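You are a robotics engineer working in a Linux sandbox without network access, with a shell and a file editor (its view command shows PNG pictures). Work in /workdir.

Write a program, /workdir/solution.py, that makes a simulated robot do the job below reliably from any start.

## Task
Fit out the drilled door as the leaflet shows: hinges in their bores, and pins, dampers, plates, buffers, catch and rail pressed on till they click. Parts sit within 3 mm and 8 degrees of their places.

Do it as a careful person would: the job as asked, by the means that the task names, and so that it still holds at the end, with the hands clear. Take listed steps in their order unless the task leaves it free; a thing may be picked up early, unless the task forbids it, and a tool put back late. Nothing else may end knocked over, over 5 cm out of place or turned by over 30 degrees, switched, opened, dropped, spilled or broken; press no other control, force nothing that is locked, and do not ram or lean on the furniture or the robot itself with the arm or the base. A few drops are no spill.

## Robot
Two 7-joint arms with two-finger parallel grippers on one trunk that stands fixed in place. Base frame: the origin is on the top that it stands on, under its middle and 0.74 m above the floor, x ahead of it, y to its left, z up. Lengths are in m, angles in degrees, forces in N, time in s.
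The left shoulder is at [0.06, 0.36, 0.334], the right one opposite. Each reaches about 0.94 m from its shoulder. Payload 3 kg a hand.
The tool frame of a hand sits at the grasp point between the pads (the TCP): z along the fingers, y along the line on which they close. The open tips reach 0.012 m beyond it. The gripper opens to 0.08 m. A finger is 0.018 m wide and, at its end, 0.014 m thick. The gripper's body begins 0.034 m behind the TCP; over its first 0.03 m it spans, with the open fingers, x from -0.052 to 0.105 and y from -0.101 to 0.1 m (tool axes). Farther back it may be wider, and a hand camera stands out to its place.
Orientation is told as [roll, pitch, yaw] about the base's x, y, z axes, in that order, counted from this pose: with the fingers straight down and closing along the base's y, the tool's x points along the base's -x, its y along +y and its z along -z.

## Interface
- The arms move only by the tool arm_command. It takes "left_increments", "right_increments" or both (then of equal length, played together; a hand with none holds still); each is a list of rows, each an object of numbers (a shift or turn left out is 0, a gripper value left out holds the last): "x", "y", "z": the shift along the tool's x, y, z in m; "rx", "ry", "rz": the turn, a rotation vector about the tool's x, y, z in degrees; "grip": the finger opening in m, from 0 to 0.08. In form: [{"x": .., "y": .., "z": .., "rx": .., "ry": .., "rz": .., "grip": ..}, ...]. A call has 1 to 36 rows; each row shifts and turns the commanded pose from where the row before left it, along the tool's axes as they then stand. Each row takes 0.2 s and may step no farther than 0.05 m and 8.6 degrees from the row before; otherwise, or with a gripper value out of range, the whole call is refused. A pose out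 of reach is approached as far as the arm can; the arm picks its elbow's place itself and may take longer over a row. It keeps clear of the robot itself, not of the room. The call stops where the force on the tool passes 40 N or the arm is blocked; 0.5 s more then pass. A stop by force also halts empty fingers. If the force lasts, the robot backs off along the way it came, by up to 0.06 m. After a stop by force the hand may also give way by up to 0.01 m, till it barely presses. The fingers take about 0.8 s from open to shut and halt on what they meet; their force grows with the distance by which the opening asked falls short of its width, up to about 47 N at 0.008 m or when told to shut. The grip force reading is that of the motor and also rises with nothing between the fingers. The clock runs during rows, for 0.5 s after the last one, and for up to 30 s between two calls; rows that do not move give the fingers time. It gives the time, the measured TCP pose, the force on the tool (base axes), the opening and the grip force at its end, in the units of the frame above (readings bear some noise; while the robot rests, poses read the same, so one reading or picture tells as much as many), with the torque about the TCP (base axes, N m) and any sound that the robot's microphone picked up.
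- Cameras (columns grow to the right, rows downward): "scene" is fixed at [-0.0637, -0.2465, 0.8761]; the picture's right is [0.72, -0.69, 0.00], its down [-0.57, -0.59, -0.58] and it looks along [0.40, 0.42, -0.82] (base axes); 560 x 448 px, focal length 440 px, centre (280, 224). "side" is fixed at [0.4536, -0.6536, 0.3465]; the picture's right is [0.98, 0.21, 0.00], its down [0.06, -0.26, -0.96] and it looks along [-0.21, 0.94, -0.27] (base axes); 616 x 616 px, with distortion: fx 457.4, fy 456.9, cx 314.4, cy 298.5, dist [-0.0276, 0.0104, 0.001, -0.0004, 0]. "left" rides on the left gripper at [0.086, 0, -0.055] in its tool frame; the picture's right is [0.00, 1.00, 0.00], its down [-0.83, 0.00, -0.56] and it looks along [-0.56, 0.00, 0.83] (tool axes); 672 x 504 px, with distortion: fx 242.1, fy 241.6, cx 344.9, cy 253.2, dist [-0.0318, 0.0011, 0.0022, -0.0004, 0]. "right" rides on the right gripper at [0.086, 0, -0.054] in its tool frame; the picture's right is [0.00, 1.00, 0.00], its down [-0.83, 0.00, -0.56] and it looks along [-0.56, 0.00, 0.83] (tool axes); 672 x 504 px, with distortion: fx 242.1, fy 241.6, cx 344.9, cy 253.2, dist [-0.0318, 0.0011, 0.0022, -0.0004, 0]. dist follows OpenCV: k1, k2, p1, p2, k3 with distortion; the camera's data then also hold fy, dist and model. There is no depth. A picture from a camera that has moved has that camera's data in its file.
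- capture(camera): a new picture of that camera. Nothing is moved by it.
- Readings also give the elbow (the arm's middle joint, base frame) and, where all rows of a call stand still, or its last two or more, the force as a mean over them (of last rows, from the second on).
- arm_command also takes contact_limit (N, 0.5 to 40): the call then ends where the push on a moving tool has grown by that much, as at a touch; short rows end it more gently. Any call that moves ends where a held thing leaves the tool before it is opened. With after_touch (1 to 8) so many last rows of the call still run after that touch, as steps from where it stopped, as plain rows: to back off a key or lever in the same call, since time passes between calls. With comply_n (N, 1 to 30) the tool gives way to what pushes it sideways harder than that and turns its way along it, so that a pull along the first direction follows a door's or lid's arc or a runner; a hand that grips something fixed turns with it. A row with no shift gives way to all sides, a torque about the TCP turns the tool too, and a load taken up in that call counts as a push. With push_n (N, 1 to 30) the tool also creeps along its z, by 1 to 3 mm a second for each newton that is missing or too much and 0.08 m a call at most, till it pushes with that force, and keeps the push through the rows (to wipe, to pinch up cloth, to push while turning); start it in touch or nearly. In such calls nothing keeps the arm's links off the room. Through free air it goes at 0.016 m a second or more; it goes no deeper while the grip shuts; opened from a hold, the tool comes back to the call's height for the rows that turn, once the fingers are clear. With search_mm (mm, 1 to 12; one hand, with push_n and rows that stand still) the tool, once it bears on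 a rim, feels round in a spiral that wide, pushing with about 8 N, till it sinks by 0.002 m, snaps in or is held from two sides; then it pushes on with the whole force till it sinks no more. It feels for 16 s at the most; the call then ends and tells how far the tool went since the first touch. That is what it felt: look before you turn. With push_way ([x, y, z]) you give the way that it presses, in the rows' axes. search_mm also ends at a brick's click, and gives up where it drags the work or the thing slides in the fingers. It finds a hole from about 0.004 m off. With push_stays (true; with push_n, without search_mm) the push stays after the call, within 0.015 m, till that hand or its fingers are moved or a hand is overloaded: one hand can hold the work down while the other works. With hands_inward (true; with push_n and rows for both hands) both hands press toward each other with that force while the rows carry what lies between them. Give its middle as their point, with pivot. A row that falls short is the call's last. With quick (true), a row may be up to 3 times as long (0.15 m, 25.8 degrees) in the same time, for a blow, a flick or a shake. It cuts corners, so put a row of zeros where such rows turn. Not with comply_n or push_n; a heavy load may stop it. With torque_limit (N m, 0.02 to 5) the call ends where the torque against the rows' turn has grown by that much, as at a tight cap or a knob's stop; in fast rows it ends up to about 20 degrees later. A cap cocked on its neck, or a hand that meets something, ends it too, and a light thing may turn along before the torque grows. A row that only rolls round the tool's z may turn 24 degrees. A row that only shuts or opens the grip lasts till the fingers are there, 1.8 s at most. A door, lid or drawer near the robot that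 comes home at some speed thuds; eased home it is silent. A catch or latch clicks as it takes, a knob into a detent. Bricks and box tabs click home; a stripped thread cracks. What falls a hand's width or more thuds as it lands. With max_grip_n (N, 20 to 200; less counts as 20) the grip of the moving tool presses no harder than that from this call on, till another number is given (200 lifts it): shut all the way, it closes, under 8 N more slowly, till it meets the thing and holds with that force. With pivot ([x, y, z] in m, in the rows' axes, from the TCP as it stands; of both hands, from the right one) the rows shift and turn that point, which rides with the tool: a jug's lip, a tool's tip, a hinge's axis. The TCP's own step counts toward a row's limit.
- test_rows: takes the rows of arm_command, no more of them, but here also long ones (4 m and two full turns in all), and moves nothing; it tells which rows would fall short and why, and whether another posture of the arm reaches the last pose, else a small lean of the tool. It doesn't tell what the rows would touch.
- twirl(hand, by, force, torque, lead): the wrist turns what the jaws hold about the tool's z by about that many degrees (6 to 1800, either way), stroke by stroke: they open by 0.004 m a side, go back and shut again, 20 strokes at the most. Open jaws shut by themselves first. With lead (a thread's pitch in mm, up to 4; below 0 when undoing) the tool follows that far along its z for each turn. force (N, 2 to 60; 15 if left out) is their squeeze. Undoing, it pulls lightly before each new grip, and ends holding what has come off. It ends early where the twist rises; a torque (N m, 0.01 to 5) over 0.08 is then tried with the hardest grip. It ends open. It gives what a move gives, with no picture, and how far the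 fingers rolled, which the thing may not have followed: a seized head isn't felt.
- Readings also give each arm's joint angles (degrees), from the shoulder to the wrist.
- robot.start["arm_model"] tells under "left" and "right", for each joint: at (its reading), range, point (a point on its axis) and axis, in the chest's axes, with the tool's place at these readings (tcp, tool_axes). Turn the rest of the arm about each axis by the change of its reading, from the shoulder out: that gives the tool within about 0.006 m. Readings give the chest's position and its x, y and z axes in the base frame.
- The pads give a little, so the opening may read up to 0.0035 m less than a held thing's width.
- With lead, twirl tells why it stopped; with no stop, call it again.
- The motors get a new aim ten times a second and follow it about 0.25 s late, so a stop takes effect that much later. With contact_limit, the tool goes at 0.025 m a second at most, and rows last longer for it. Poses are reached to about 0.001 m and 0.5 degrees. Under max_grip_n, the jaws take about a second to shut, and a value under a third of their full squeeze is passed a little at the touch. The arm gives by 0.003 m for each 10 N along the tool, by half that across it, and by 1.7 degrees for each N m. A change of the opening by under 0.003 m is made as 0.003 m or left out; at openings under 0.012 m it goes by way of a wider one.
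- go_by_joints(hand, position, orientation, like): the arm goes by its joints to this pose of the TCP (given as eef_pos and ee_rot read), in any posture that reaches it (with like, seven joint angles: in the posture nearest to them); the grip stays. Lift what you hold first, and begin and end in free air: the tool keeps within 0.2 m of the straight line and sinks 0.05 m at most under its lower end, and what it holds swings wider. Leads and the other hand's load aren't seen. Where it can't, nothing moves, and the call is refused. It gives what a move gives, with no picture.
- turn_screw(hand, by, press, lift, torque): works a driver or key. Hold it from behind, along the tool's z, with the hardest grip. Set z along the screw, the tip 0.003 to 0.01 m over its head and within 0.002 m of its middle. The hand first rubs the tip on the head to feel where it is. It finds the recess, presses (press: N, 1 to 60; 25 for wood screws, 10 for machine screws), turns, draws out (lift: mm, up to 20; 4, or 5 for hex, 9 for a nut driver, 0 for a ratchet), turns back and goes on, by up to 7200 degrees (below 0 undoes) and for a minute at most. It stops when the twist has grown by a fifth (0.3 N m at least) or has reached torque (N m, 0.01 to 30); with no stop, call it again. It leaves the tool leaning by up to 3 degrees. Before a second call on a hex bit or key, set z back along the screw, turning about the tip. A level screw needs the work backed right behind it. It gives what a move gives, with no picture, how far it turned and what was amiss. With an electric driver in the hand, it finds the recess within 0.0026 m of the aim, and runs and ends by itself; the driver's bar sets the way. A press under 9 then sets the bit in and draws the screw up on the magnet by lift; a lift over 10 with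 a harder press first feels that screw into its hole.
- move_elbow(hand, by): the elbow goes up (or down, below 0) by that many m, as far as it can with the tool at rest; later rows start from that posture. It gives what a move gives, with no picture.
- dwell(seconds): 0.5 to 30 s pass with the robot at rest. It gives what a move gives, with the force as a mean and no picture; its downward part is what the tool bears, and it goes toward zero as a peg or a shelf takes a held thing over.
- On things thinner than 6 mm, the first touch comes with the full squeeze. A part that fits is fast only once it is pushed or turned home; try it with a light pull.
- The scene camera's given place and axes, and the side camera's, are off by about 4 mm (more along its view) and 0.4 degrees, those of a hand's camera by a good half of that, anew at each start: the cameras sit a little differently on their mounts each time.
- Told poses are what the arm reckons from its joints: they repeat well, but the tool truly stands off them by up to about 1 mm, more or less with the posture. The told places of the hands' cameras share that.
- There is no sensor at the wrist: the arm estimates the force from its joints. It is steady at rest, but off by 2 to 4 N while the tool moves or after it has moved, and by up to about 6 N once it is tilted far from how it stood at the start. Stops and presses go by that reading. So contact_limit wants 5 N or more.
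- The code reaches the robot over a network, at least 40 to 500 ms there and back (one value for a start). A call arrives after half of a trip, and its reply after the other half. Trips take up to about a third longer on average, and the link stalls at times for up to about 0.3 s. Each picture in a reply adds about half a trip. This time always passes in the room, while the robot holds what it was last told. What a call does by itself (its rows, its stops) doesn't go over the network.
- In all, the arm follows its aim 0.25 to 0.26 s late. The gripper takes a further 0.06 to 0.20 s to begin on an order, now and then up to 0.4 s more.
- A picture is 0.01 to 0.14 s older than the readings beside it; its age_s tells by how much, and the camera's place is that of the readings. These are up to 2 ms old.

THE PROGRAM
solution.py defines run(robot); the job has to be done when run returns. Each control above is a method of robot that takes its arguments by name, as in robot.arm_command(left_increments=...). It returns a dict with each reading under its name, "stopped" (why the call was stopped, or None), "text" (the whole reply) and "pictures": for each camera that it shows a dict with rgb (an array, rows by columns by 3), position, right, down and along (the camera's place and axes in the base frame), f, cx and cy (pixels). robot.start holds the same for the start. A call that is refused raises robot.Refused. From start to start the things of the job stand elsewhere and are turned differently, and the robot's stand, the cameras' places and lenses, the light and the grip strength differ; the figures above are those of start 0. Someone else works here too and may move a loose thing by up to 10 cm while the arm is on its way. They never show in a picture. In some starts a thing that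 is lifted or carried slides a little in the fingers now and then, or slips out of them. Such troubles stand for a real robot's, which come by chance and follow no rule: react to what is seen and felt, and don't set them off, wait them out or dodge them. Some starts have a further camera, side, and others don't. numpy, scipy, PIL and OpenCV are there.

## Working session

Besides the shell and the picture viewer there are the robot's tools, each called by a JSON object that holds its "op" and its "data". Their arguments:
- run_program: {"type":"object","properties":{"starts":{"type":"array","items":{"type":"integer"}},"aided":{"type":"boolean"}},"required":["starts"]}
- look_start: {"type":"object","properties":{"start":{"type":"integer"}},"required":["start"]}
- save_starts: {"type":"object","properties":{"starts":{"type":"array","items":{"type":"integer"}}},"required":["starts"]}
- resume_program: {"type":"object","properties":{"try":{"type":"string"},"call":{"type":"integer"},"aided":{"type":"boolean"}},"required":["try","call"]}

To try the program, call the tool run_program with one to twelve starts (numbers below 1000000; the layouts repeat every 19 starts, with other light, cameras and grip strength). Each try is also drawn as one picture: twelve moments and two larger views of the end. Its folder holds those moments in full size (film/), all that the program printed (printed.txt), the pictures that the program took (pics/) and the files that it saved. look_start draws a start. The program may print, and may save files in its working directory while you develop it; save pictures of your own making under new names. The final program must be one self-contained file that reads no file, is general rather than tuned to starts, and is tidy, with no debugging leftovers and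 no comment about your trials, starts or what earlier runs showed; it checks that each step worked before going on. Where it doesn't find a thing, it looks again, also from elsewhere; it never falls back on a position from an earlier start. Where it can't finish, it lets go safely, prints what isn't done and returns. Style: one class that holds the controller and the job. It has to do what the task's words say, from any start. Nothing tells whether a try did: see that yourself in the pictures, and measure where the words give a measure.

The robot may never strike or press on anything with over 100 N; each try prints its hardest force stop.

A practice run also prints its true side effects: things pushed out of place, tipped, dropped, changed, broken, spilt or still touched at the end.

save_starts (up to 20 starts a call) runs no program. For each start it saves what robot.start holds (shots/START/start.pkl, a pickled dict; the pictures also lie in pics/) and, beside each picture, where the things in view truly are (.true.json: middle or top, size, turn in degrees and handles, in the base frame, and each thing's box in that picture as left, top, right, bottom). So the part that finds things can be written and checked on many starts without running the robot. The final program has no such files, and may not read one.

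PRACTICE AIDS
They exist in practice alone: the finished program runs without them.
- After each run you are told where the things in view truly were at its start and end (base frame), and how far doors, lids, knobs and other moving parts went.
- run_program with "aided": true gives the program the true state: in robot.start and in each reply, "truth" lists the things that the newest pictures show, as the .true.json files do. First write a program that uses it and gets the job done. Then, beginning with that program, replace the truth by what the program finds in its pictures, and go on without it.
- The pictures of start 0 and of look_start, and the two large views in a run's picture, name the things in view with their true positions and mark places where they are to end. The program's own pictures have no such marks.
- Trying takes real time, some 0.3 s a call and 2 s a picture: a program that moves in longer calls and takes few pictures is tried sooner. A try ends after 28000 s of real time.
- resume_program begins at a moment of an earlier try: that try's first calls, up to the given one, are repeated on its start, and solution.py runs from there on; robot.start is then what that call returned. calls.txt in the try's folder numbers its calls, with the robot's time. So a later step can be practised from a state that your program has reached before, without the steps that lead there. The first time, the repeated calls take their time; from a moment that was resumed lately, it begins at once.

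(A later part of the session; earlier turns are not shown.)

```bash
cd /workdir; cat dev/src/c_vis.py
```

```text
from b_things import *


# ---------------------------------------------------------------- seeing

def make_view(picture, correction, screens):
    axes = Rotation.from_matrix(np.transpose([picture[key] for key in ("right", "down", "along")])).as_rotvec(degrees=True)
    told = shift(1000 * np.array(picture["position"])) @ turn(axes)
    rgb = picture["rgb"].astype(np.float32)
    smooth = cv2.GaussianBlur(np.log(rgb + 25), (0, 0), 0.9)
    du, dv = (cv2.Sobel(smooth, -1, *order, scale=1 / 8) for order in ((1, 0), (0, 1)))
    tensor = np.dstack([(du * du - dv * dv).mean(2), (2 * du * dv).mean(2)])
    white = np.median(rgb[-50:], axis=(0, 1))
    red, green, blue = np.moveaxis(cv2.GaussianBlur(rgb, (0, 0), 0.7) * (white.mean() / white) + 8, 2, 0)
    hue, tinge = np.log(red / blue), np.log(green * green / red / blue)
    tints = np.dstack([np.minimum((80 - green) / 20, (0.3 - tinge) / 0.15) - np.maximum(abs(hue) - 0.3, 0) * 5,
                       (hue - 0.55) / 0.35, np.minimum(-hue - 0.35, np.log(blue / green)) / 0.25]).clip(0, 1)
    return Record(told=told, pose=told @ correction, rgb=rgb, tensor=tensor, tints=tints, screens=screens,
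                  noise=np.sqrt(np.median(norm(tensor, axis=2))), distortion=picture.get("dist", np.zeros(5)),
                  focus=np.array([picture["f"], picture.get("fy", picture["f"])]),
                  centre=np.array([picture["cx"], picture["cy"]]))


def project(view, points):
    local = (points - view.pose[:3, 3]) @ view.pose[:3, :3]
    x, y = np.moveaxis(np.clip(local[..., :2] / np.maximum(local[..., 2:], 1e-3), -2, 2), -1, 0)
    k1, k2, p1, p2, k3 = view.distortion
    r = x * x + y * y
    gain = 1 + r * (k1 + r * (k2 + r * k3))
    return np.stack([x * gain + 2 * p1 * x * y + p2 * (r + 2 * x * x),
                     y * gain + 2 * p2 * x * y + p1 * (r + 2 * y * y)], -1) * view.focus + view.centre


def sample(image, pixels):
    return cv2.remap(image, pixels.astype(np.float32), None, cv2.INTER_LINEAR)


def in_sight(view, points, screens):
    pixels = project(view, points)
    inside = ((pixels > 6) & (pixels < np.array(view.rgb.shape[1::-1]) - 7)).all(-1)
    eye, screens = view.pose[:3, 3], np.concatenate([view.screens, np.reshape(screens, (-1, 4, 4))])
    if inside.any():
        middle = points[inside].mean(0)
        spread, way = norm(points[inside] - middle, axis=1).max(), eye - middle
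        along = np.clip((screens[:, :3, 3] - middle) @ way / (way @ way), 0, 1)[:, None]
        near = norm(screens[:, :3, 3] - middle - along * way, axis=1) < spread + norm(screens[:, 3, :3], axis=1)
        inside[inside] = ~blocked(points[inside], eye, screens[near])
    return inside


def outline(form, poses, view, screens, every=1):
    """The edge samples of a shape at several poses, and which of them the view shows."""
    eyes = put(inv(poses), view.pose[None, :3, 3])
    edges = [np.broadcast_to(form.edges, (len(poses),) + form.edges.shape)]
    for solid in form.turned:
        x, y, _ = np.moveaxis((eyes - solid[:3, 3]) @ solid[:3, :3], 2, 0)
        flank = line(*np.outer([-1, 1], solid[:3, 2] * solid[3, 2]) + solid[:3, 3], form.step)
        for side in (1, -1):
            angle = np.arctan2(y, x) + side * np.arccos(np.minimum(1, solid[3, 0] / np.hypot(x, y)))
            offset = solid[3, 0] * np.stack([np.cos(angle), np.sin(angle)], 2) @ solid[:3, :2].T
            edges.append(flank + np.pad(offset, ((0, 0), (0, 0), (0, 4))))
    edges = np.concatenate(edges, 1)[:, ::every]
    own = edges[..., :3].reshape(-1, 3)
    shown = ~blocked(own, np.repeat(eyes[:, 0], edges.shape[1], 0), form.solids).reshape(edges.shape[:2])
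    points, ways = put(poses, edges[..., :3]), edges[..., 3:6] @ poses[:, :3, :3].transpose(0, 2, 1)
    shown[shown] = in_sight(view, points[shown], screens)
    pixels = project(view, points)
    normals = unit((project(view, points + ways / 2) - pixels)[..., ::-1] * [1, -1])
    lengths = every * edges[..., 6] * norm(np.cross(ways, unit(view.pose[:3, 3] - points)), axis=2)
    return points, pixels, normals, lengths * shown


def nearest_edges(view, pixels, normals, sigma):
    """For each sample, the offset in pixels of the likeliest picture edge, and the trust in it."""
    steps = np.arange(-2.5 * sigma - 1, 2.5 * sigma + 1.01, 0.5)
    tensor = sample(view.tensor, pixels[:, None] + steps[:, None] * normals[:, None])
    energy = norm(tensor, axis=2) + 1e-12
    u, v = normals.T[..., None]
    aligned = np.maximum((tensor[..., 0] * (u * u - v * v) + tensor[..., 1] * 2 * u * v) / energy, 0)[:, 1:-1]
    before, peak, after = np.sqrt([energy[:, :-2], energy[:, 1:-1], energy[:, 2:]])
    offset = steps[1:-1] + np.clip((before - after) / np.minimum(before - 2 * peak + after, -1e-9) / 4, -0.5, 0.5)
    trust = ((peak >= before) & (peak > after)) * aligned ** 2 * np.exp(-(offset / sigma) ** 2 / 2) / (
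        1 + (3 * view.noise / peak) ** 2)
    best = np.arange(len(pixels)), trust.argmax(1)
    return offset[best], trust[best]


def fit(form, pose, views, screens, slack=(20, 20, 20, 30, 30, 30), sigmas=(3, 2, 1.5, 1.2, 1, 0.8, 0.8),
        pinch=None, calibrate=False):
    """Moves a shape onto the edges in the views.

    Slack is how far it is expected to shift and turn: in the base's axes, or in those of the tool
    that pinches it. With calibrate, the mounting of the camera is corrected too.
    Gives the pose, and the matched and the visible edge length.
    """
    stiffness = 1 / np.square(tuple(slack) + ((4, 4, 6, 0.6, 0.6, 0.6) if calibrate else (1e-4,) * 6))
    total, axes = np.zeros(12), np.eye(3) if pinch is None else pinch[:3, :3]
    for sigma in sigmas:
        pivot = put(pose, form.middle) if pinch is None else put(pinch, 5 * Z)
        matrix, pull, matched, visible = np.diag(stiffness), -stiffness * total, 0, 0
        for view in views:
            edges = outline(form, pose[None], view, screens)
            points, pixels, normals, lengths = (part[edges[3] > 0] for part in edges)
            if len(points):
                offset, trust = nearest_edges(view, pixels, normals, sigma)
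                slope = 10 * ((project(view, points + np.eye(3)[:, None] / 10) - pixels) * normals).sum(2).T
                rows = np.c_[slope @ axes, np.radians(np.cross(points - pivot, slope)) @ axes,
                             -slope @ view.pose[:3, :3],
                             -np.radians(np.cross(points - view.pose[:3, 3], slope)) @ view.pose[:3, :3]]
                matrix += rows.T @ (rows * trust[:, None])
                pull += rows.T @ (trust * offset)
                matched, visible = matched + trust @ lengths, visible + lengths.sum()
        change = np.linalg.solve(matrix, pull)
        total += change
        pose = shift(pivot + axes @ change[:3]) @ turn(axes @ change[3:6]) @ shift(-pivot) @ pose
        for view in views if calibrate else ():
            view.pose = view.pose @ shift(change[6:9]) @ turn(change[9:])
    return pose, matched, visible


def colouring(form, poses, view, screens, nudges=np.zeros((1, 2))):
    """How well the tints in the view agree with the shape's spots, for each pose and each nudge in pixels."""
    score = np.zeros((len(poses), len(nudges)))
    for point, facing, tint in form.spots:
        points = put(poses, [point])[:, 0]
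        faces = (poses[:, :3, :3] @ facing * unit(view.pose[:3, 3] - points)).sum(1) >= 0.25 * norm(facing)
        seen = sample(view.tints, project(view, points)[:, None] + nudges)[..., tint]
        score += (faces & in_sight(view, points, screens))[:, None] * 24 * (seen - 0.65)
    return score


def sharpness(view, point):
    """The view's pixels per mm at a point."""
    return view.focus[0] / norm(view.pose[:3, 3] - point)


def sweep(form, poses, shifts, views, screens, tolerance):
    """A coarse score for each of the poses, moved by each of the small shifts."""
    middle, scores = put(poses, [form.middle]).mean((0, 1)), 0
    for view in views:
        _, pixels, normals, lengths = outline(form, poses, view, screens, every=1 + len(form.edges) // 130)
        nudges = project(view, middle + shifts) - project(view, middle)
        energy = norm(view.tensor, axis=2) + 1e-12
        strength = energy / (energy + (5 * view.noise) ** 2)
        angle = np.arctan2(view.tensor[..., 1], view.tensor[..., 0])
        size = 2 * int(tolerance * sharpness(view, middle) / 2 + 0.5) + 1
        maps = np.array([cv2.blur(cv2.dilate(strength * np.maximum(np.cos(angle - k * np.pi / 4), 0) ** 2,
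                                             np.ones((size, size))), (size, size)) for k in range(8)], np.float32)
        way = np.round(np.arctan2(normals[..., 1], normals[..., 0]) * 8 / np.pi).astype(int) % 8
        i, j = np.nonzero(lengths)
        stride = [1, maps.shape[2]]
        index = way[i, j] * maps[0].size + np.round(pixels[i, j]).astype(int) @ stride
        score = colouring(form, poses, view, screens, nudges)
        for k, nudge in enumerate(np.round(nudges).astype(int) @ stride):
            score[:, k] += np.bincount(i, lengths[i, j] * (maps.take(index + nudge, mode="clip") - 0.45), len(poses))
        scores = scores + score / len(views)
    return scores


def rating(form, pose, views, screens):
    """How strongly the views speak for a shape at a pose, in mm of edge."""
    total = 0
    for view in views:
        _, pixels, normals, lengths = (part[0] for part in outline(form, pose[None], view, screens))
        total += lengths @ (nearest_edges(view, pixels, normals, 1.3)[1] - 0.3)
        total += colouring(form, pose[None], view, screens).item()
    return total / len(views)


def floor(points, solids):
    """The height of the highest of the upright solids under each point."""
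    local = (points - solids[:, None, :3, 3]) @ solids[:, :3, :3]
    under = (abs(local[..., :2]) <= solids[:, 3:, :2]).all(2)
    return (under * (solids[:, 2, 3:] + solids[:, 3, 2:3])).max(0)


def resting_poses(form, spot, supports):
    """Poses in which the shape could rest about a spot: flat, leaning over a step, or stuck in a hole."""
    around = spot + put(turn(Z, np.arange(0, 360, 45)), [[0.8 * form.radius, 0, 0]])[:, 0]
    heights = floor(around, supports)
    downhill = (heights.mean() - heights) @ (around - spot)
    leans = [(np.eye(4), height) for height in np.unique(np.round(np.r_[heights, floor(spot[None], supports)]))]
    if np.ptp(heights) > 3 and not form.shaft:
        leans.append((turn(unit(np.cross(Z, downhill)), 22), heights.min()))
    groups = []
    for down, (lean, height) in product(form.rests, leans):
        upright = np.eye(4)
        upright[:3, :3] = Rotation.align_vectors([-Z], [down])[0].as_matrix()
        is_round = len(form.turned) == 2 and abs(down[2]) == 1
        poses = lean @ turn(Z, np.arange(0, 1 if is_round else 360, 10.0)) @ upright @ shift(-form.middle)
        lowest = put(poses, form.edges[:, :3])[..., 2].min(1)
        groups.append(shift(spot * [1, 1, 0] + np.outer(height - lowest, Z)) @ poses)
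        if form.shaft and down[2] == -1 and height > 20:
            groups += [at(z=-depth) @ groups[-1] for depth in (form.shaft / 2, form.shaft)]
    return groups


def recognise(forms, spot, views, supports, screens, reach=12, coarse=1, hints=()):
    """The likeliest (rating, shape, pose) readings of the thing near a spot, best first."""
    shifts = grid(reach, reach, 2 * coarse).reshape(-1, 3)
    shifts = shifts[norm(shifts, axis=1) <= reach + coarse]
    guesses = []
    for form in forms:
        groups = resting_poses(form, spot, supports)
        scores = sweep(form, np.concatenate(groups), shifts, views, screens, 1.5 * coarse)
        best = []
        for poses, score in zip(groups, np.split(scores, np.cumsum([len(poses) for poses in groups]))):
            for _ in range(min(2, len(poses))):
                i, j = np.unravel_index(score.argmax(), score.shape)
                best.append((score[i, j], form, shift(shifts[j]) @ poses[i]))
                score[np.arange(i - 3, i + 4) % len(score)] = -np.inf
        guesses += sorted(best, key=lambda guess: -guess[0])[:6]
    guesses.sort(key=lambda guess: -guess[0])
    readings = []
    for form, pose in [guess[1:] for guess in guesses[:8 // coarse]] + list(hints):
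        pose = fit(form, pose, views, screens, (3 * coarse, 3 * coarse, 1.5, 4, 4, 8),
                   (5,) * (coarse - 1) + (2.5, 2, 1.5, 1.2, 1))[0]
        readings.append((rating(form, pose, views, screens), form, pose))
    return sorted(readings, key=lambda reading: -reading[0])


def without(view, things, screens):
    """A copy of the view that lacks the edges of known things."""
    known = np.zeros(view.tensor.shape, np.float32)
    for thing in things:
        _, pixels, normals, lengths = (part[0] for part in outline(thing.shape, thing.pose[None], view, screens))
        half = 0.7 * thing.shape.step * sharpness(view, thing.pose[:3, 3]) + 1
        for pixel, (u, v) in zip(pixels[lengths > 0], normals[lengths > 0]):
            ends = np.round([pixel + half * np.array([v, -u]), pixel - half * np.array([v, -u])]).astype(int)
            cv2.line(known, *ends.tolist(), (u * u - v * v, 2 * u * v), 7)
    alike = (known * view.tensor).sum(2, keepdims=True) > 0.5 * norm(view.tensor, axis=2, keepdims=True)
    return Record(**{**vars(view), "tensor": view.tensor * ~alike})


def grid(half_x, half_y, step):
    """A table of level points about the origin."""
    x, y = (step * np.arange(-(half // step), half // step + 1) for half in (half_x, half_y))
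    return np.stack(np.meshgrid(x, y, [0.0], indexing="ij"), -1)[:, :, 0]


def locate(form, guess, reach, views, screens):
    """The pose of a large shape that stands within reach of a guess, and the share of its edges that match."""
    poses = combine(shift(grid(*reach, 24)), guess, turn(Z, np.arange(-12, 13, 3)))
    shifts = grid(8, 8, 8).reshape(-1, 3)
    scores = sweep(form, poses, shifts, views, screens, 9)
    fits = [fit(form, shift(shifts[scores[i].argmax()]) @ poses[i], views, screens, (20, 20, 0.001, 0.001, 0.001, 5),
                (5, 5, 4, 3, 2.5, 2, 1.5, 1.5)) for i in np.argsort(-scores.max(1))[:5]]
    pose, matched, visible = max(fits, key=lambda result: result[1])
    return pose, matched / (visible + 100)


def prominence(points, views, screens):
    """How much each point of a table of points 3 mm apart stands out in all views, by each tint and by edges."""
    total, weights = 0, 0.05
    for view in views:
        energy, way = norm(view.tensor, axis=2), view.pose[:3, 3] - points
        cues = sample(np.dstack([view.tints, energy / (energy + 0.045 ** 2)]), project(view, points))
        weight = (in_sight(view, points.reshape(-1, 3), screens).reshape(way.shape[:2])
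                  * (view.focus[0] * way[..., 2] / (way ** 2).sum(2)) ** 2)[..., None]
        total, weights = total + weight * np.sqrt(cv2.GaussianBlur(cues, (0, 0), 1.2)), weights + weight
    cues = (total / weights) ** 2
    return np.dstack([cv2.GaussianBlur(cues[..., :3], (0, 0), 0.8), cv2.GaussianBlur(cues[..., 3], (0, 0), 3.5)])


def clearest(views, point, screens, count):
    """Those of the views that show a point and what is round it best."""
    around = point + grid(8, 8, 8).reshape(-1, 3)
    worth = np.array([in_sight(view, around, screens).mean() * sharpness(view, point)
                      * unit(view.pose[:3, 3] - point)[2] for view in views])
    return [views[i] for i in np.argsort(-worth)[:count] if worth[i] > 0.4 * worth.max()]


def settled(form, pose, up=Z):
    """The pose, made to lie flat if it nearly does. A plate's ends look alike: its top is taken to point up."""
    if form is PLATE and pose[:3, 2] @ up < 0:
        pose = pose @ form.flip
    for down in -Z, *form.rests:
        lean = np.cross(pose[:3, :3] @ unit(down), -Z)
        if pose[2, :3] @ unit(down) < -0.995:
            pivot = put(pose, form.middle)
            return shift(pivot) @ turn(np.degrees(lean)) @ shift(-pivot) @ pose
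    return pose


def discover(points, ground, views, supports, screens):
    """The (rating, shape, pose) of the small parts that the views show on the given ground."""
    readings = []
    kinds = ([PIN], [BUFFER], [CATCH], [HINGE, DAMPER, PLATE])
    for forms, score, least in zip(kinds, np.moveaxis(prominence(points, views, screens), 2, 0), (0.27, 0.3, 0.15, 0.27)):
        score = score * ground
        peaks = (score == cv2.dilate(score, np.ones((7, 7)))) & (score > least)
        for spot, peak in zip(points[peaks], score[peaks]):
            best = clearest(views, spot, screens, 4)
            found = recognise(forms, spot, best, supports, screens, 0.3 * forms[0].radius + 4)[:1] if best else []
            readings += found
    parts = []
    for rated, form, pose in sorted(readings, key=lambda reading: -reading[0]):
        if rated > form.evidence and all(clearance(place(pose, form.solids), place(other_pose, other.solids))
                                             > (-0.5 if other.shaft else 3) for _, other, other_pose in parts):
            parts.append((rated, form, settled(form, pose)))
    return parts
```

```bash
cd /workdir; cat dev/src/b_things.py
```

```text
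from a_geo import *


# ---------------------------------------------------------------- the things

def at(x=0.0, y=0.0, z=0.0):
    return shift([x, y, z])


def line(a, b, step):
    """Edge samples: rows of point, direction and length."""
    a, b = np.array([a, b], float)
    count = max(1, round(norm(b - a) / step))
    points = a + np.outer((np.arange(count) + 0.5) / count, b - a)
    return np.c_[points, np.tile(np.r_[unit(b - a), norm(b - a) / count], (count, 1))]


def ring(radius, pose, step=1.5):
    count = max(12, round(2 * np.pi * radius / step))
    spokes = pose @ turn(Z, np.arange(count) * 360 / count) @ shift(radius * X)
    return np.c_[spokes[:, :3, 3], spokes[:, :3, 1], np.full(count, 2 * np.pi * radius / count)]


def rectangle(x, y, pose, step=1.5):
    corners = put(pose, [[x, y, 0], [-x, y, 0], [-x, -y, 0], [x, -y, 0]])
    return np.vstack([line(corners[i - 1], corners[i], step) for i in range(4)])


def shape(name, solids, marks=(), step=1.5, unseen=(), spots=(), rests=(), shaft=0, pinches=(), presses=None,
          turns=1, travel=0):
    """A rigid thing's model.

    Marks are edges beside those of the solids; unseen solids have no edges. Spots are (point, the way
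    it faces, tint). Rests are the directions that can point down when it lies loose. It looks the same
    in so many turns about its z, and goes home by travel from where it first meets its seat.
    """
    edges = list(marks)
    for solid in solids:
        pose, (x, y, z, is_round) = np.r_[solid[:3], [[0, 0, 0, 1]]], solid[3]
        for end in (pose @ at(z=z), pose @ at(z=-z)):
            edges.append(ring(x, end, step) if is_round else rectangle(x, y, end, step))
        if not is_round:
            edges += [line(*put(pose, [[a, b, -z], [a, b, z]]), step) for a in (x, -x) for b in (y, -y)]
    edges = np.vstack(edges)
    middle = (edges[:, :3].min(0) + edges[:, :3].max(0)) / 2
    every_solid = np.array([*solids, *unseen])
    radius = norm(edges[:, :3] - middle, axis=1).max()
    return Record(name=name, solids=every_solid, turned=[s for s in solids if s[3, 3]], edges=edges, step=step,
                  middle=middle, radius=radius, evidence=0.9 * min(radius, 45), spots=spots, rests=rests,
                  shaft=shaft, travel=travel or shaft, symmetry=turn(Z, np.arange(turns) * 360 / turns),
                  flip=shift(middle) @ turn(X, 180) @ shift(-middle), presses=presses,
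                  grasps=np.concatenate([grasps(every_solid, *pinch) for pinch in pinches]) if pinches else None)


GRASP = np.dtype([("pose", float, (4, 4)), ("width", float), ("opening", float), ("use", int), ("cost", float)])
MOVING, PASSING, FITTING, DRAGGING = range(4)
ON_X, ON_Z = turn(Z, 90), turn(X, 90)


def listed(poses, width, opening, cost, use=MOVING):
    found = np.zeros(len(poses), GRASP)
    found["pose"], found["width"], found["opening"], found["use"], found["cost"] = poses, width, opening, use, cost
    return found


def grasps(solids, pinch, width, use, cost=0.0):
    """The ways to close the fingers on a point along the y of the pinch, and what they are good for."""
    on_pad = np.array([[x, 0, z] for x in (0, 5.5, -5.5) for z in (8.5, 3.5)])
    poses = combine(pinch, turn(Z, [0, 180]), turn(Y, np.arange(0, 360, 15)), shift(-on_pad))
    found = listed(poses, width, width + SPREAD, cost + np.tile(0.08 * abs(on_pad).sum(1), 48), use)
    way_in = place(at(z=-12), hand_solids(width + SPREAD))
    return found[clearance(place(poses, np.concatenate([hand_solids(width + 4), way_in])), solids, 2.0) > 1.4]


def pushes(spot, opening, leans=()):
    """The ways to set the fingertips on a spot that faces up: squarely, or leaning with their edge on it."""
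    poses, costs = [DOWN], [0]
    for lean, beyond, side in product(leans, (0, 2.5, 5), (1, -1)):
        poses.append(at(side * beyond) @ DOWN @ turn(Y, side * lean) @ at(side * 9))
        costs.append(0.3 + beyond * lean / 50 + 0.3 * (beyond == 0))
    return listed(combine(spot, turn(Z, [0, 180]), poses, at(z=-12)), opening, opening, costs * 2)


def rough_grasps(form, pose, traits):
    """Grasps of a part at this pose, each by its yaw, pitch, roll, the part's place on the pads and the play."""
    yaw, pitch, roll, across, depth, play = traits.T
    tools = turn(Z, yaw) @ DOWN @ turn(Y, pitch) @ turn(X, roll)
    tools = inv(pose) @ shift(put(pose, form.middle + 3 * Z * (form.shaft > 0))) @ tools
    solids = place(inv(tools), form.solids)
    x, y, z = np.moveaxis(abs(solids[..., 1, :3]) * solids[..., 3, :3], 2, 0)
    half = z + np.where(solids[..., 3, 3] > 0, np.hypot(x, y), x + y)
    low, high = (solids[..., 1, 3] - half).min(1), (solids[..., 1, 3] + half).max(1)
    cost = (0.03 * across ** 2 + 0.015 * depth ** 2 + 0.1 * (high - low - np.min(high - low)) + (roll / 12) ** 2
            + 0.15 * (SPREAD - play) ** 2 + 100 * (high - low > 70))
    return listed(tools @ shift(np.c_[-across, (low + high) / 2, -depth]), high - low, high - low + play, cost)


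def breed(judge, low, high, random):
    """Rows of traits that the judge finds little fault with. The first trait is a yaw, which is kept varied."""
    low, high = np.r_[-180, low], np.r_[180, high]
    traits = random.uniform(low, high, (4000, len(low)))
    for scatter in 0.15, 0.1, 0.07, 0.05, 0.03, 0.02:
        order = np.argsort(judge(traits))
        best = np.concatenate([order[(traits[order, 0] + 180) // 20 == sector][:5] for sector in range(18)])
        traits = traits[best] + random.normal(0, scatter, (14, len(best), len(low))) * np.minimum(high - low, 85)
        traits = np.clip(traits.reshape(-1, len(low)), low, high)
    return traits[np.argsort(judge(traits))]


def tight_grasps(form, pose, obstacles, random):
    """Grasps from all sides that fit into a tight place; they are only good for moving the part."""
    def faults(traits):
        found = rough_grasps(form, pose, traits)
        tools, hands = pose @ found["pose"], hands_of(found)
        gap = np.min([clearance(place(tools @ at(z=z), hands), obstacles, 3.0) for z in (0, -20)], 0)
        gap = np.minimum(gap, clearance(place(found["pose"], PALM[:3]), form.solids, 5.0) - 2)
        return 0.25 * found["cost"] + (traits[:, 1] / 70) ** 2 - gap - np.minimum(gap, 1)

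    return rough_grasps(form, pose, breed(faults, [-40, -20, -6.5, 3, 3], [45, 20, 6.5, 10, SPREAD], random))


def strokes(spot, pull, obstacles, random):
    """Trails of tool poses along which the shut fingertips stay on a spot that lags behind a level pull."""
    def trails(traits):
        yaw, pitch, roll, touch = *traits[:, :3].T, traits[:, 3:]
        tools = shift(spot) @ turn(Z, yaw) @ DOWN @ turn(Y, pitch) @ turn(X, roll) @ shift(-np.c_[touch, 12 + 0 * yaw])
        way = pull @ tools[:, :3, :2] + 1e-9
        share = np.minimum(1.7 * (([9, 14] + np.sign(way) * touch) / abs(way)).min(1), 1)
        return shift(np.linspace(0, np.outer(share, pull), 3)) @ tools

    def faults(traits):
        tools = trails(traits)
        gap = clearance(place(tools, hand_solids(0)), obstacles, 3.0).min(0)
        return (traits[:, 1] / 50) ** 2 - gap - np.minimum(gap, 1.5) - norm(tools[2] - tools[0], axis=(1, 2)) / 12

    return trails(breed(faults, [-25, -12, -7, -11], [25, 12, 7, 11], random))


def hands_of(grasps, margin=0):
    """The solids of the open hand for each grasp, with a margin round the palm."""
    return np.concatenate([fingers(grasps["opening"]), np.tile(grown(PALM, margin), (len(grasps), 1, 1, 1))], 1)


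DARK, ORANGE, BLUE = range(3)


def peg(name, radii, heights, tint, *rests):
    """A shaft with a head on it, by the radii and the upper ends of the shaft, the head and its crown."""
    (thin, wide, crown), (shaft, rim, length) = radii, heights
    return shape(name, [cylinder(thin, 1.2, shaft), cylinder(wide, shaft, rim)],
                 [ring(thin - 1.4, at(), 1), ring(crown, at(z=length), 1)], step=1.0,
                 unseen=[cylinder(thin - 1.4, 0, 1.2), cylinder(crown, rim, length)], rests=(-Z, Z, X, *rests),
                 shaft=shaft, turns=24, spots=[([0, 0, z], 0 * Z, tint) for z in (4, shaft, shaft + 3)],
                 pinches=[(at(z=rim - 2.4), 2 * wide, FITTING), (at(z=shaft - 5), 2 * thin, PASSING),
                          (at(z=shaft - 6.3), 2 * thin, PASSING, 0.4)],
                 presses=pushes(at(z=length), 0, (1, 6, 12, 20, 27)))


TABLE = box(-300, 900, -1000, 1000, -100, 0)
TRUNK = [cylinder(48, 0, 95), box(-95, 62, -40, 40, 90, 122), cylinder(28, 0, 900, at(z=100) @ turn(Y, -14.5))]
BOARD = shape("board", [box(-135, 135, -254, -226, 0, 16), box(-85, 85, -329, -301, 0, 16),
                        box(-140, -112, -329, -301, 0, 16)],
              [ring(3.8 if x < 50 else 2.7, at(x, -240, 16)) for x in range(-115, 116, 46)]
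              + [ring(4.8, at(-126, -315, 16)), rectangle(153, 378, at(), 4), rectangle(155, 380, at(z=-9), 4)],
              step=4, unseen=[box(-155, 155, -380, 380, -9, 0)])
DOOR = shape("door", [box(-110, 110, -180, 180, -18, 0)],
             [ring(radius, at(x, y * side)) for x, y, radius in (
                 (87.5, 105, 17.3), (81.5, 129, 3.8), (81.5, 81, 3.8), (-25, 64, 3.7), (-90, 155, 2.5))
              for side in (1, -1)] + [ring(4.8, at(-88))], step=4)
SHEET = turn(Y, -60)
LEAFLET = shape("leaflet", [box(8, 305, -210, 210, -1, 0, SHEET)],
                [rectangle(43.5, y, SHEET @ at(x, side * y), 4) for x, y, side in (
                    (58.5, 100.5, 1), (58.5, 100.5, -1), (232.5, 100.5, 1), (232.5, 100.5, -1), (145.5, 50.2, 1),
                    (145.5, 50.2, -1))] + [rectangle(34, 56, SHEET @ at(53, -101), 2)],
                step=8, unseen=[box(0, 305, -210, 210, -150, -1, SHEET)])

HINGE = shape(
    "hinge", [cylinder(17, 0, 12), box(-15, 3, -33, 33, 12, 13.5), box(-3.8, 16.3, -10.2, 10.2, 13.5, 21.3),
              box(3.3, 14.7, -7.7, 7.7, 21.3, 69.3)],
    [ring(4, at(-6, y, 13.5)) for y in (24, -24)] + [ring(2.6, at(3.3, 0, z) @ turn(Y, 90)) for z in (33, 57)],
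    rests=(-Z, [1, 0, 0.035], [-1, 0, 0.3], [0.7, 0.7, 0.1], [0.7, -0.7, 0.1], [-0.5, 0.75, 0.4], [-0.5, -0.75, 0.4]),
    pinches=[(at(9, 0, 60), 16, FITTING), (at(9, 0, 60) @ ON_X, 12, FITTING, 0.5), (at(9, 0, 34), 16, PASSING),
             (at(9, 0, 34) @ ON_X, 12, PASSING), (at(0, 0, 6), 34, PASSING, 1)], travel=12)
DAMPER = shape(
    "damper", [box(-8.75, 8.75, -10.75, 10.75, 0, 22), box(-21.65, -8.75, -8.6, 8.6, 0.5, 21.2)],
    [rectangle(6, 8, at(z=z)) for z in (0, 22)] + [ring(4.65, at(-15.6, 0, 22.1))],
    spots=[([-15.6, 0, 22], Z, BLUE)] * 4 + [([0, 0, 22], Z, DARK), ([0, 0, 0], -Z, DARK)],
    rests=(-Z, Z, X, -X, Y, -Y), travel=48, presses=pushes(at(z=22), 18.5),
    pinches=[(at(0, 0, 16), 21.5, FITTING), (at(-6.5, 0, 17) @ ON_X, 30.5, FITTING, 1), (at(0, 0, 4.5), 21.5, PASSING),
             (at(-15, 0, 10.5), 17, PASSING), (at(-6.5, 0, 4.5) @ ON_X, 30.5, PASSING), (at(-5, 0, 11) @ ON_Z, 22, PASSING)])
PLATE = shape(
    "plate", [box(-8.85, 8.85, -10.85, 10.85, 0, 24), box(8.85, 11.5, -25.8, 25.8, 3.7, 20.3)],
    [rectangle(6, 8, at(z=z)) for z in (0, 24)] + [ring(3.75, at(8.7, y, 12) @ turn(Y, 90)) for y in (18.5, -18.5)],
    spots=[([0, 0, 24], Z, DARK), ([0, 0, 0], -Z, DARK)] * 2,
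    rests=(-Z, Z, X, -X, [-0.66, 0.75, 0], [-0.66, -0.75, 0]), travel=26, presses=pushes(at(z=24), 18.5),
    pinches=[(at(-2.5, 0, 18.5), 21.5, FITTING), (at(1.5, 0, 17) @ ON_X, 20.5, FITTING), (at(-2.5, 0, 4.5), 21.5, PASSING),
             (at(-2.5, 0, 12) @ ON_Z, 24, PASSING)] + [(at(10.25, y, 12) @ ON_X, 3, PASSING, 1) for y in (20, -20)])
PIN = peg("pin", (3.5, 5.9, 5.2), (12.3, 21.1, 21.7), DARK)
BUFFER = peg("buffer", (2.1, 6.9, 5.5), (9.1, 18.5, 19.6), ORANGE, [0.85, 0, 0.53])
CATCH = peg("catch", (4.2, 8.85, 5.55), (12, 19.9, 21.4), BLUE)
RAIL = shape(
    "rail", [cylinder(6, -82, 82, at(z=45) @ ACROSS)] + [
        cylinder(radius, z0, z1, at(y=y)) for y in (64, -64) for radius, z0, z1 in ((3.5, 0, 11), (5.2, 11, 40))],
    step=2.5, rests=(X,), shaft=11, turns=2, presses=pushes(at(z=51) @ ON_X, 0),
    pinches=[(at(z=45) @ ON_X, 12, FITTING), (at(0, 64, 26) @ ON_X, 10.4, PASSING), (at(0, 64, 26), 10.4, PASSING),
             (at(0, 35, 45) @ ON_Z, 12, PASSING)])
SMALL_PARTS = (HINGE, DAMPER, PLATE, PIN, BUFFER, CATCH)

CUPS = [at(87.5, y, -12) for y in (105, -105)]
SEATS = ([(HINGE, cup) for cup in CUPS] + [(PIN, cup @ at(-6, y, 1.5)) for cup in CUPS for y in (24, -24)]
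         + [(DAMPER, cup @ at(9, 0, 22)) for cup in CUPS] + [(PLATE, cup @ at(9, 0, 44)) for cup in CUPS]
         + [(BUFFER, at(-90, y, -9)) for y in (155, -155)] + [(CATCH, at(-88, 0, -12)), (RAIL, at(-25, 0, -11))])
```

```bash
cd /workdir/dev; cat vt2.py; cat t9.py; cat job.py; cat devkit.py; cat ed.py; cat ev.sh lg.sh
```

```text
from dv import *
from vt import overlay,zoom,rect,grid as mont,desc,solids_of
from lay import layout
import glob
def load(run,sel=None):
    R=glob.glob(f'/workdir/runs/{run}*')[0]; D=[]
    for f in sorted(glob.glob(R+'/v*.pkl')):
        n=int(f.split('/v')[-1][:-4])
        if isinstance(sel,(list,range,tuple)) and n not in sel: continue
        d=pickle.load(open(f,'rb')); d['n']=n
        if callable(sel) and not sel(d): continue
        D.append(d)
    return D
def view(d):
    v=make_view(d['pic'],d['corr'],d['screens']); v.n=d['n']; return v
def things(d): return [Record(shape=SH[n],pose=p) for n,p in d['things']]
def nominal(n):
    T=layout(n%19); y0=[t for t in T if t['name']=='glove rail'][0]['centre'][1]*1000+315
    lf=[t for t in T if t['name']=='door leaflet'][0]
    return y0,[Record(shape=BOARD,pose=at(310,y0,9)),Record(shape=DOOR,pose=at(290,y0,27)),Record(shape=LEAFLET,pose=at(lf['centre'][0]*1000,lf['centre'][1]*1000)@turn(Z,lf['yaw']+90)@at(-100)),Record(shape=RAIL,pose=at(310,y0-315,14)@turn(Z,90))]
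from vt2 import *
run=sys.argv[1]; name=sys.argv[2]; sel=eval(sys.argv[3]); half=int(sys.argv[4]) if len(sys.argv)>4 else 26
f=SH[name]; ims=[]
for d in load(run,sel):
    v=view(d); tr=[np.array(t['centre'])*1000 for t in d['truth'] or () if NAMES.get(t['name']) is f]
    mine=[p for n,p in d['things'] if n==name]
    axis=lambda c:norm(c-v.pose[:3,3])-0.8*(c-v.pose[:3,3])@v.pose[:3,2]
    p=d['load'][1] if d['load'] and d['load'][0]==name else min(mine,key=lambda p:axis(put(p,f.middle)),default=None)
    c=put(p,f.middle) if p is not None else min(tr,key=axis)
    im=zoom(v,c,half,320/2/half,[(f,p)] if p is not None and len(sys.argv)<6 else [])
    cv2.putText(im,'%d %s'%(d['n'],d['tag'][-18:]),(3,14),0,.5,(0,255,255)); ims.append(im)
mont(ims,5)
from dv import *
import traceback
def main(robot,ck=None,order=None,pre=None):
    try:
        if not ck:
            c=Dev(Spy(robot))
            if order: c.seats=[c.seats[i] for i in order]
            if pre: pre(c)
            return c.run()
        c=Dev.resume(Spy(robot),'/workdir/runs/'+ck); c.note(robot.start)
        if pre: pre(c)
        try:
            if order: c.seats=[c.seats[i] for i in order]+[s for i,s in enumerate(c.seats) if i not in order and s.done]
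            c.fill_seats()
        except Setback as e: print('Stopped',e)
        c.finish()
    except Exception: traceback.print_exc(file=sys.stdout)
"""dev only: logging robot proxy"""
import sys,time,pickle,json,os; sys.path.insert(0,'/workdir/dev/src')
import numpy as np
np.set_printoptions(precision=1,suppress=True,linewidth=200)
class Spy:
    def __init__(s,robot):
        s._r=robot; s.start=robot.start; s.Refused=robot.Refused; s.f=open('log.txt','w'); s.t0=time.time(); s.n=0; s.npic=0; s.truth=robot.start.get('truth'); s.last=robot.start
    def log(s,*a):
        print(*[round(x,2) if isinstance(x,float) else x for x in a],file=s.f,flush=True)
    def __getattr__(s,name):
        fn=getattr(s._r,name)
        def call(**kw):
            s.n+=1
            try: r=fn(**kw)
            except s.Refused as e:
                s.n-=1; s.log('#-',name,'REFUSED',e,{k:(np.round(v,3).tolist() if isinstance(v,list) and not isinstance(v[0],dict) else v) for k,v in kw.items()}); raise
            if 'truth' in r: s.truth=r['truth']
            if name=='capture':
                s.npic+=1; return r
            if name=='test_rows':
                s.log('#%d'%s.n,name,r['text']); return r
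            s.last=r
            h=kw.get('hand') or ('right' if 'right_increments' in kw else 'left')
            rows=kw.get(h+'_increments',[])
            d=np.array([sum(w.get(k,0) for w in rows)*1000 for k in 'xyz'])
            opt={k:(np.round(v,2).tolist() if k=='push_way' else v) for k,v in kw.items() if k not in ('hand','position','orientation','like',h+'_increments')}
            extra=[l for l in r['text'].split('\n') if not l.startswith(('left_','right_','chest','time','left j','right j'))]
            extra=' | '.join(extra).replace("the force on the tool changed by as much as was asked; the commanded pose now lies on the row's line, as far along as the tool got",'TOUCH')
            p=np.array(r[h+'_eef_pos'])*1000
            if name=='go_by_joints': what='J err %s dq %.0f'%(p-np.array(kw['position'])*1000,abs(np.array(kw['like'])-r[h+'_joint angles']).max())
            else: what='%s x%d %s %s'%(d,len(rows),[round(w['grip']*1000,1) for w in rows if 'grip' in w][:1] or '',opt or '')
            s.log('#%d t%.0f w%.0f'%(s.n,r['time'],time.time()-s.t0),h[0].upper(),what,'->',p,np.round(r[h+'_ee_rot'],1),'F',np.array(r[h+'_contact_force']),'gap %.1f'%(r[h+'_finger_gap']*1000),'q',np.round(r[h+'_joint angles']).astype(int).tolist(),extra)
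            return r
        return call
def edit(name,*pairs):
    p='/workdir/dev/src/'+name.replace('.py','')+'.py'; s=open(p).read()
    for a,b in zip(pairs[::2],pairs[1::2]):
        assert s.count(a)==1,(s.count(a),a)
        s=s.replace(a,b)
    open(p,'w').write(s)
def func(name,fname,text,indent=4):
    """replace (or delete, with text='') a whole def"""
    import re
    p='/workdir/dev/src/'+name.replace('.py','')+'.py'; s=open(p).read(); pad=' '*indent
    m=re.search(r'^%sdef %s\(.*?(?=^\n+(?: {0,%d}\S)|\Z)'%(pad,fname,indent),s,re.S|re.M); assert m,fname
    s=s[:m.start()]+text.lstrip('\n')+s[m.end():]
    open(p,'w').write(s)
#!/bin/bash
# ev.sh RUN: event overview
awk '/^#[0-9]/{n=$1;t=$2} /SETBACK|SEATED|PRESSED|pushed|searched|height|REFUSED|hinge off|plans/{print n,t,$0}' /workdir/runs/$1/log.txt | sed -e 's/  */ /g' -e 's/np.float64//g' -e 's/it found no way there.*like.://' -e "s/plans \([a-z]*\) .*/plan \1/" | awk '{if($3=="height"||$3=="pushed"||$3=="searched"||$3=="plan"){$1="";$2=""; printf "%s;",$0} else print $0}' | sed 's/  */ /g' | cut -c1-${W:-200}
#!/bin/bash
# lg.sh run [from call] [to call]: compact log
awk -v a=${2:-0} -v b=${3:-99999} '/^#[0-9]/{n=substr($1,2)+0} n>=a&&n<=b' /workdir/runs/$1*/log.txt | sed -e "s,stops so far[^|]*,," -e 's/ q \[[^]]*\]//' -e 's/np.float64//g' -e 's/  */ /g' -e 's/\[ /[/g' -e 's/head pan, tilt: \[[^]]*\]//' -e 's/stopped in row/row/' -e 's/ w[0-9]* / /' -e "s/'contact_limit'/cl/" | cut -c1-${W:-190}
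```

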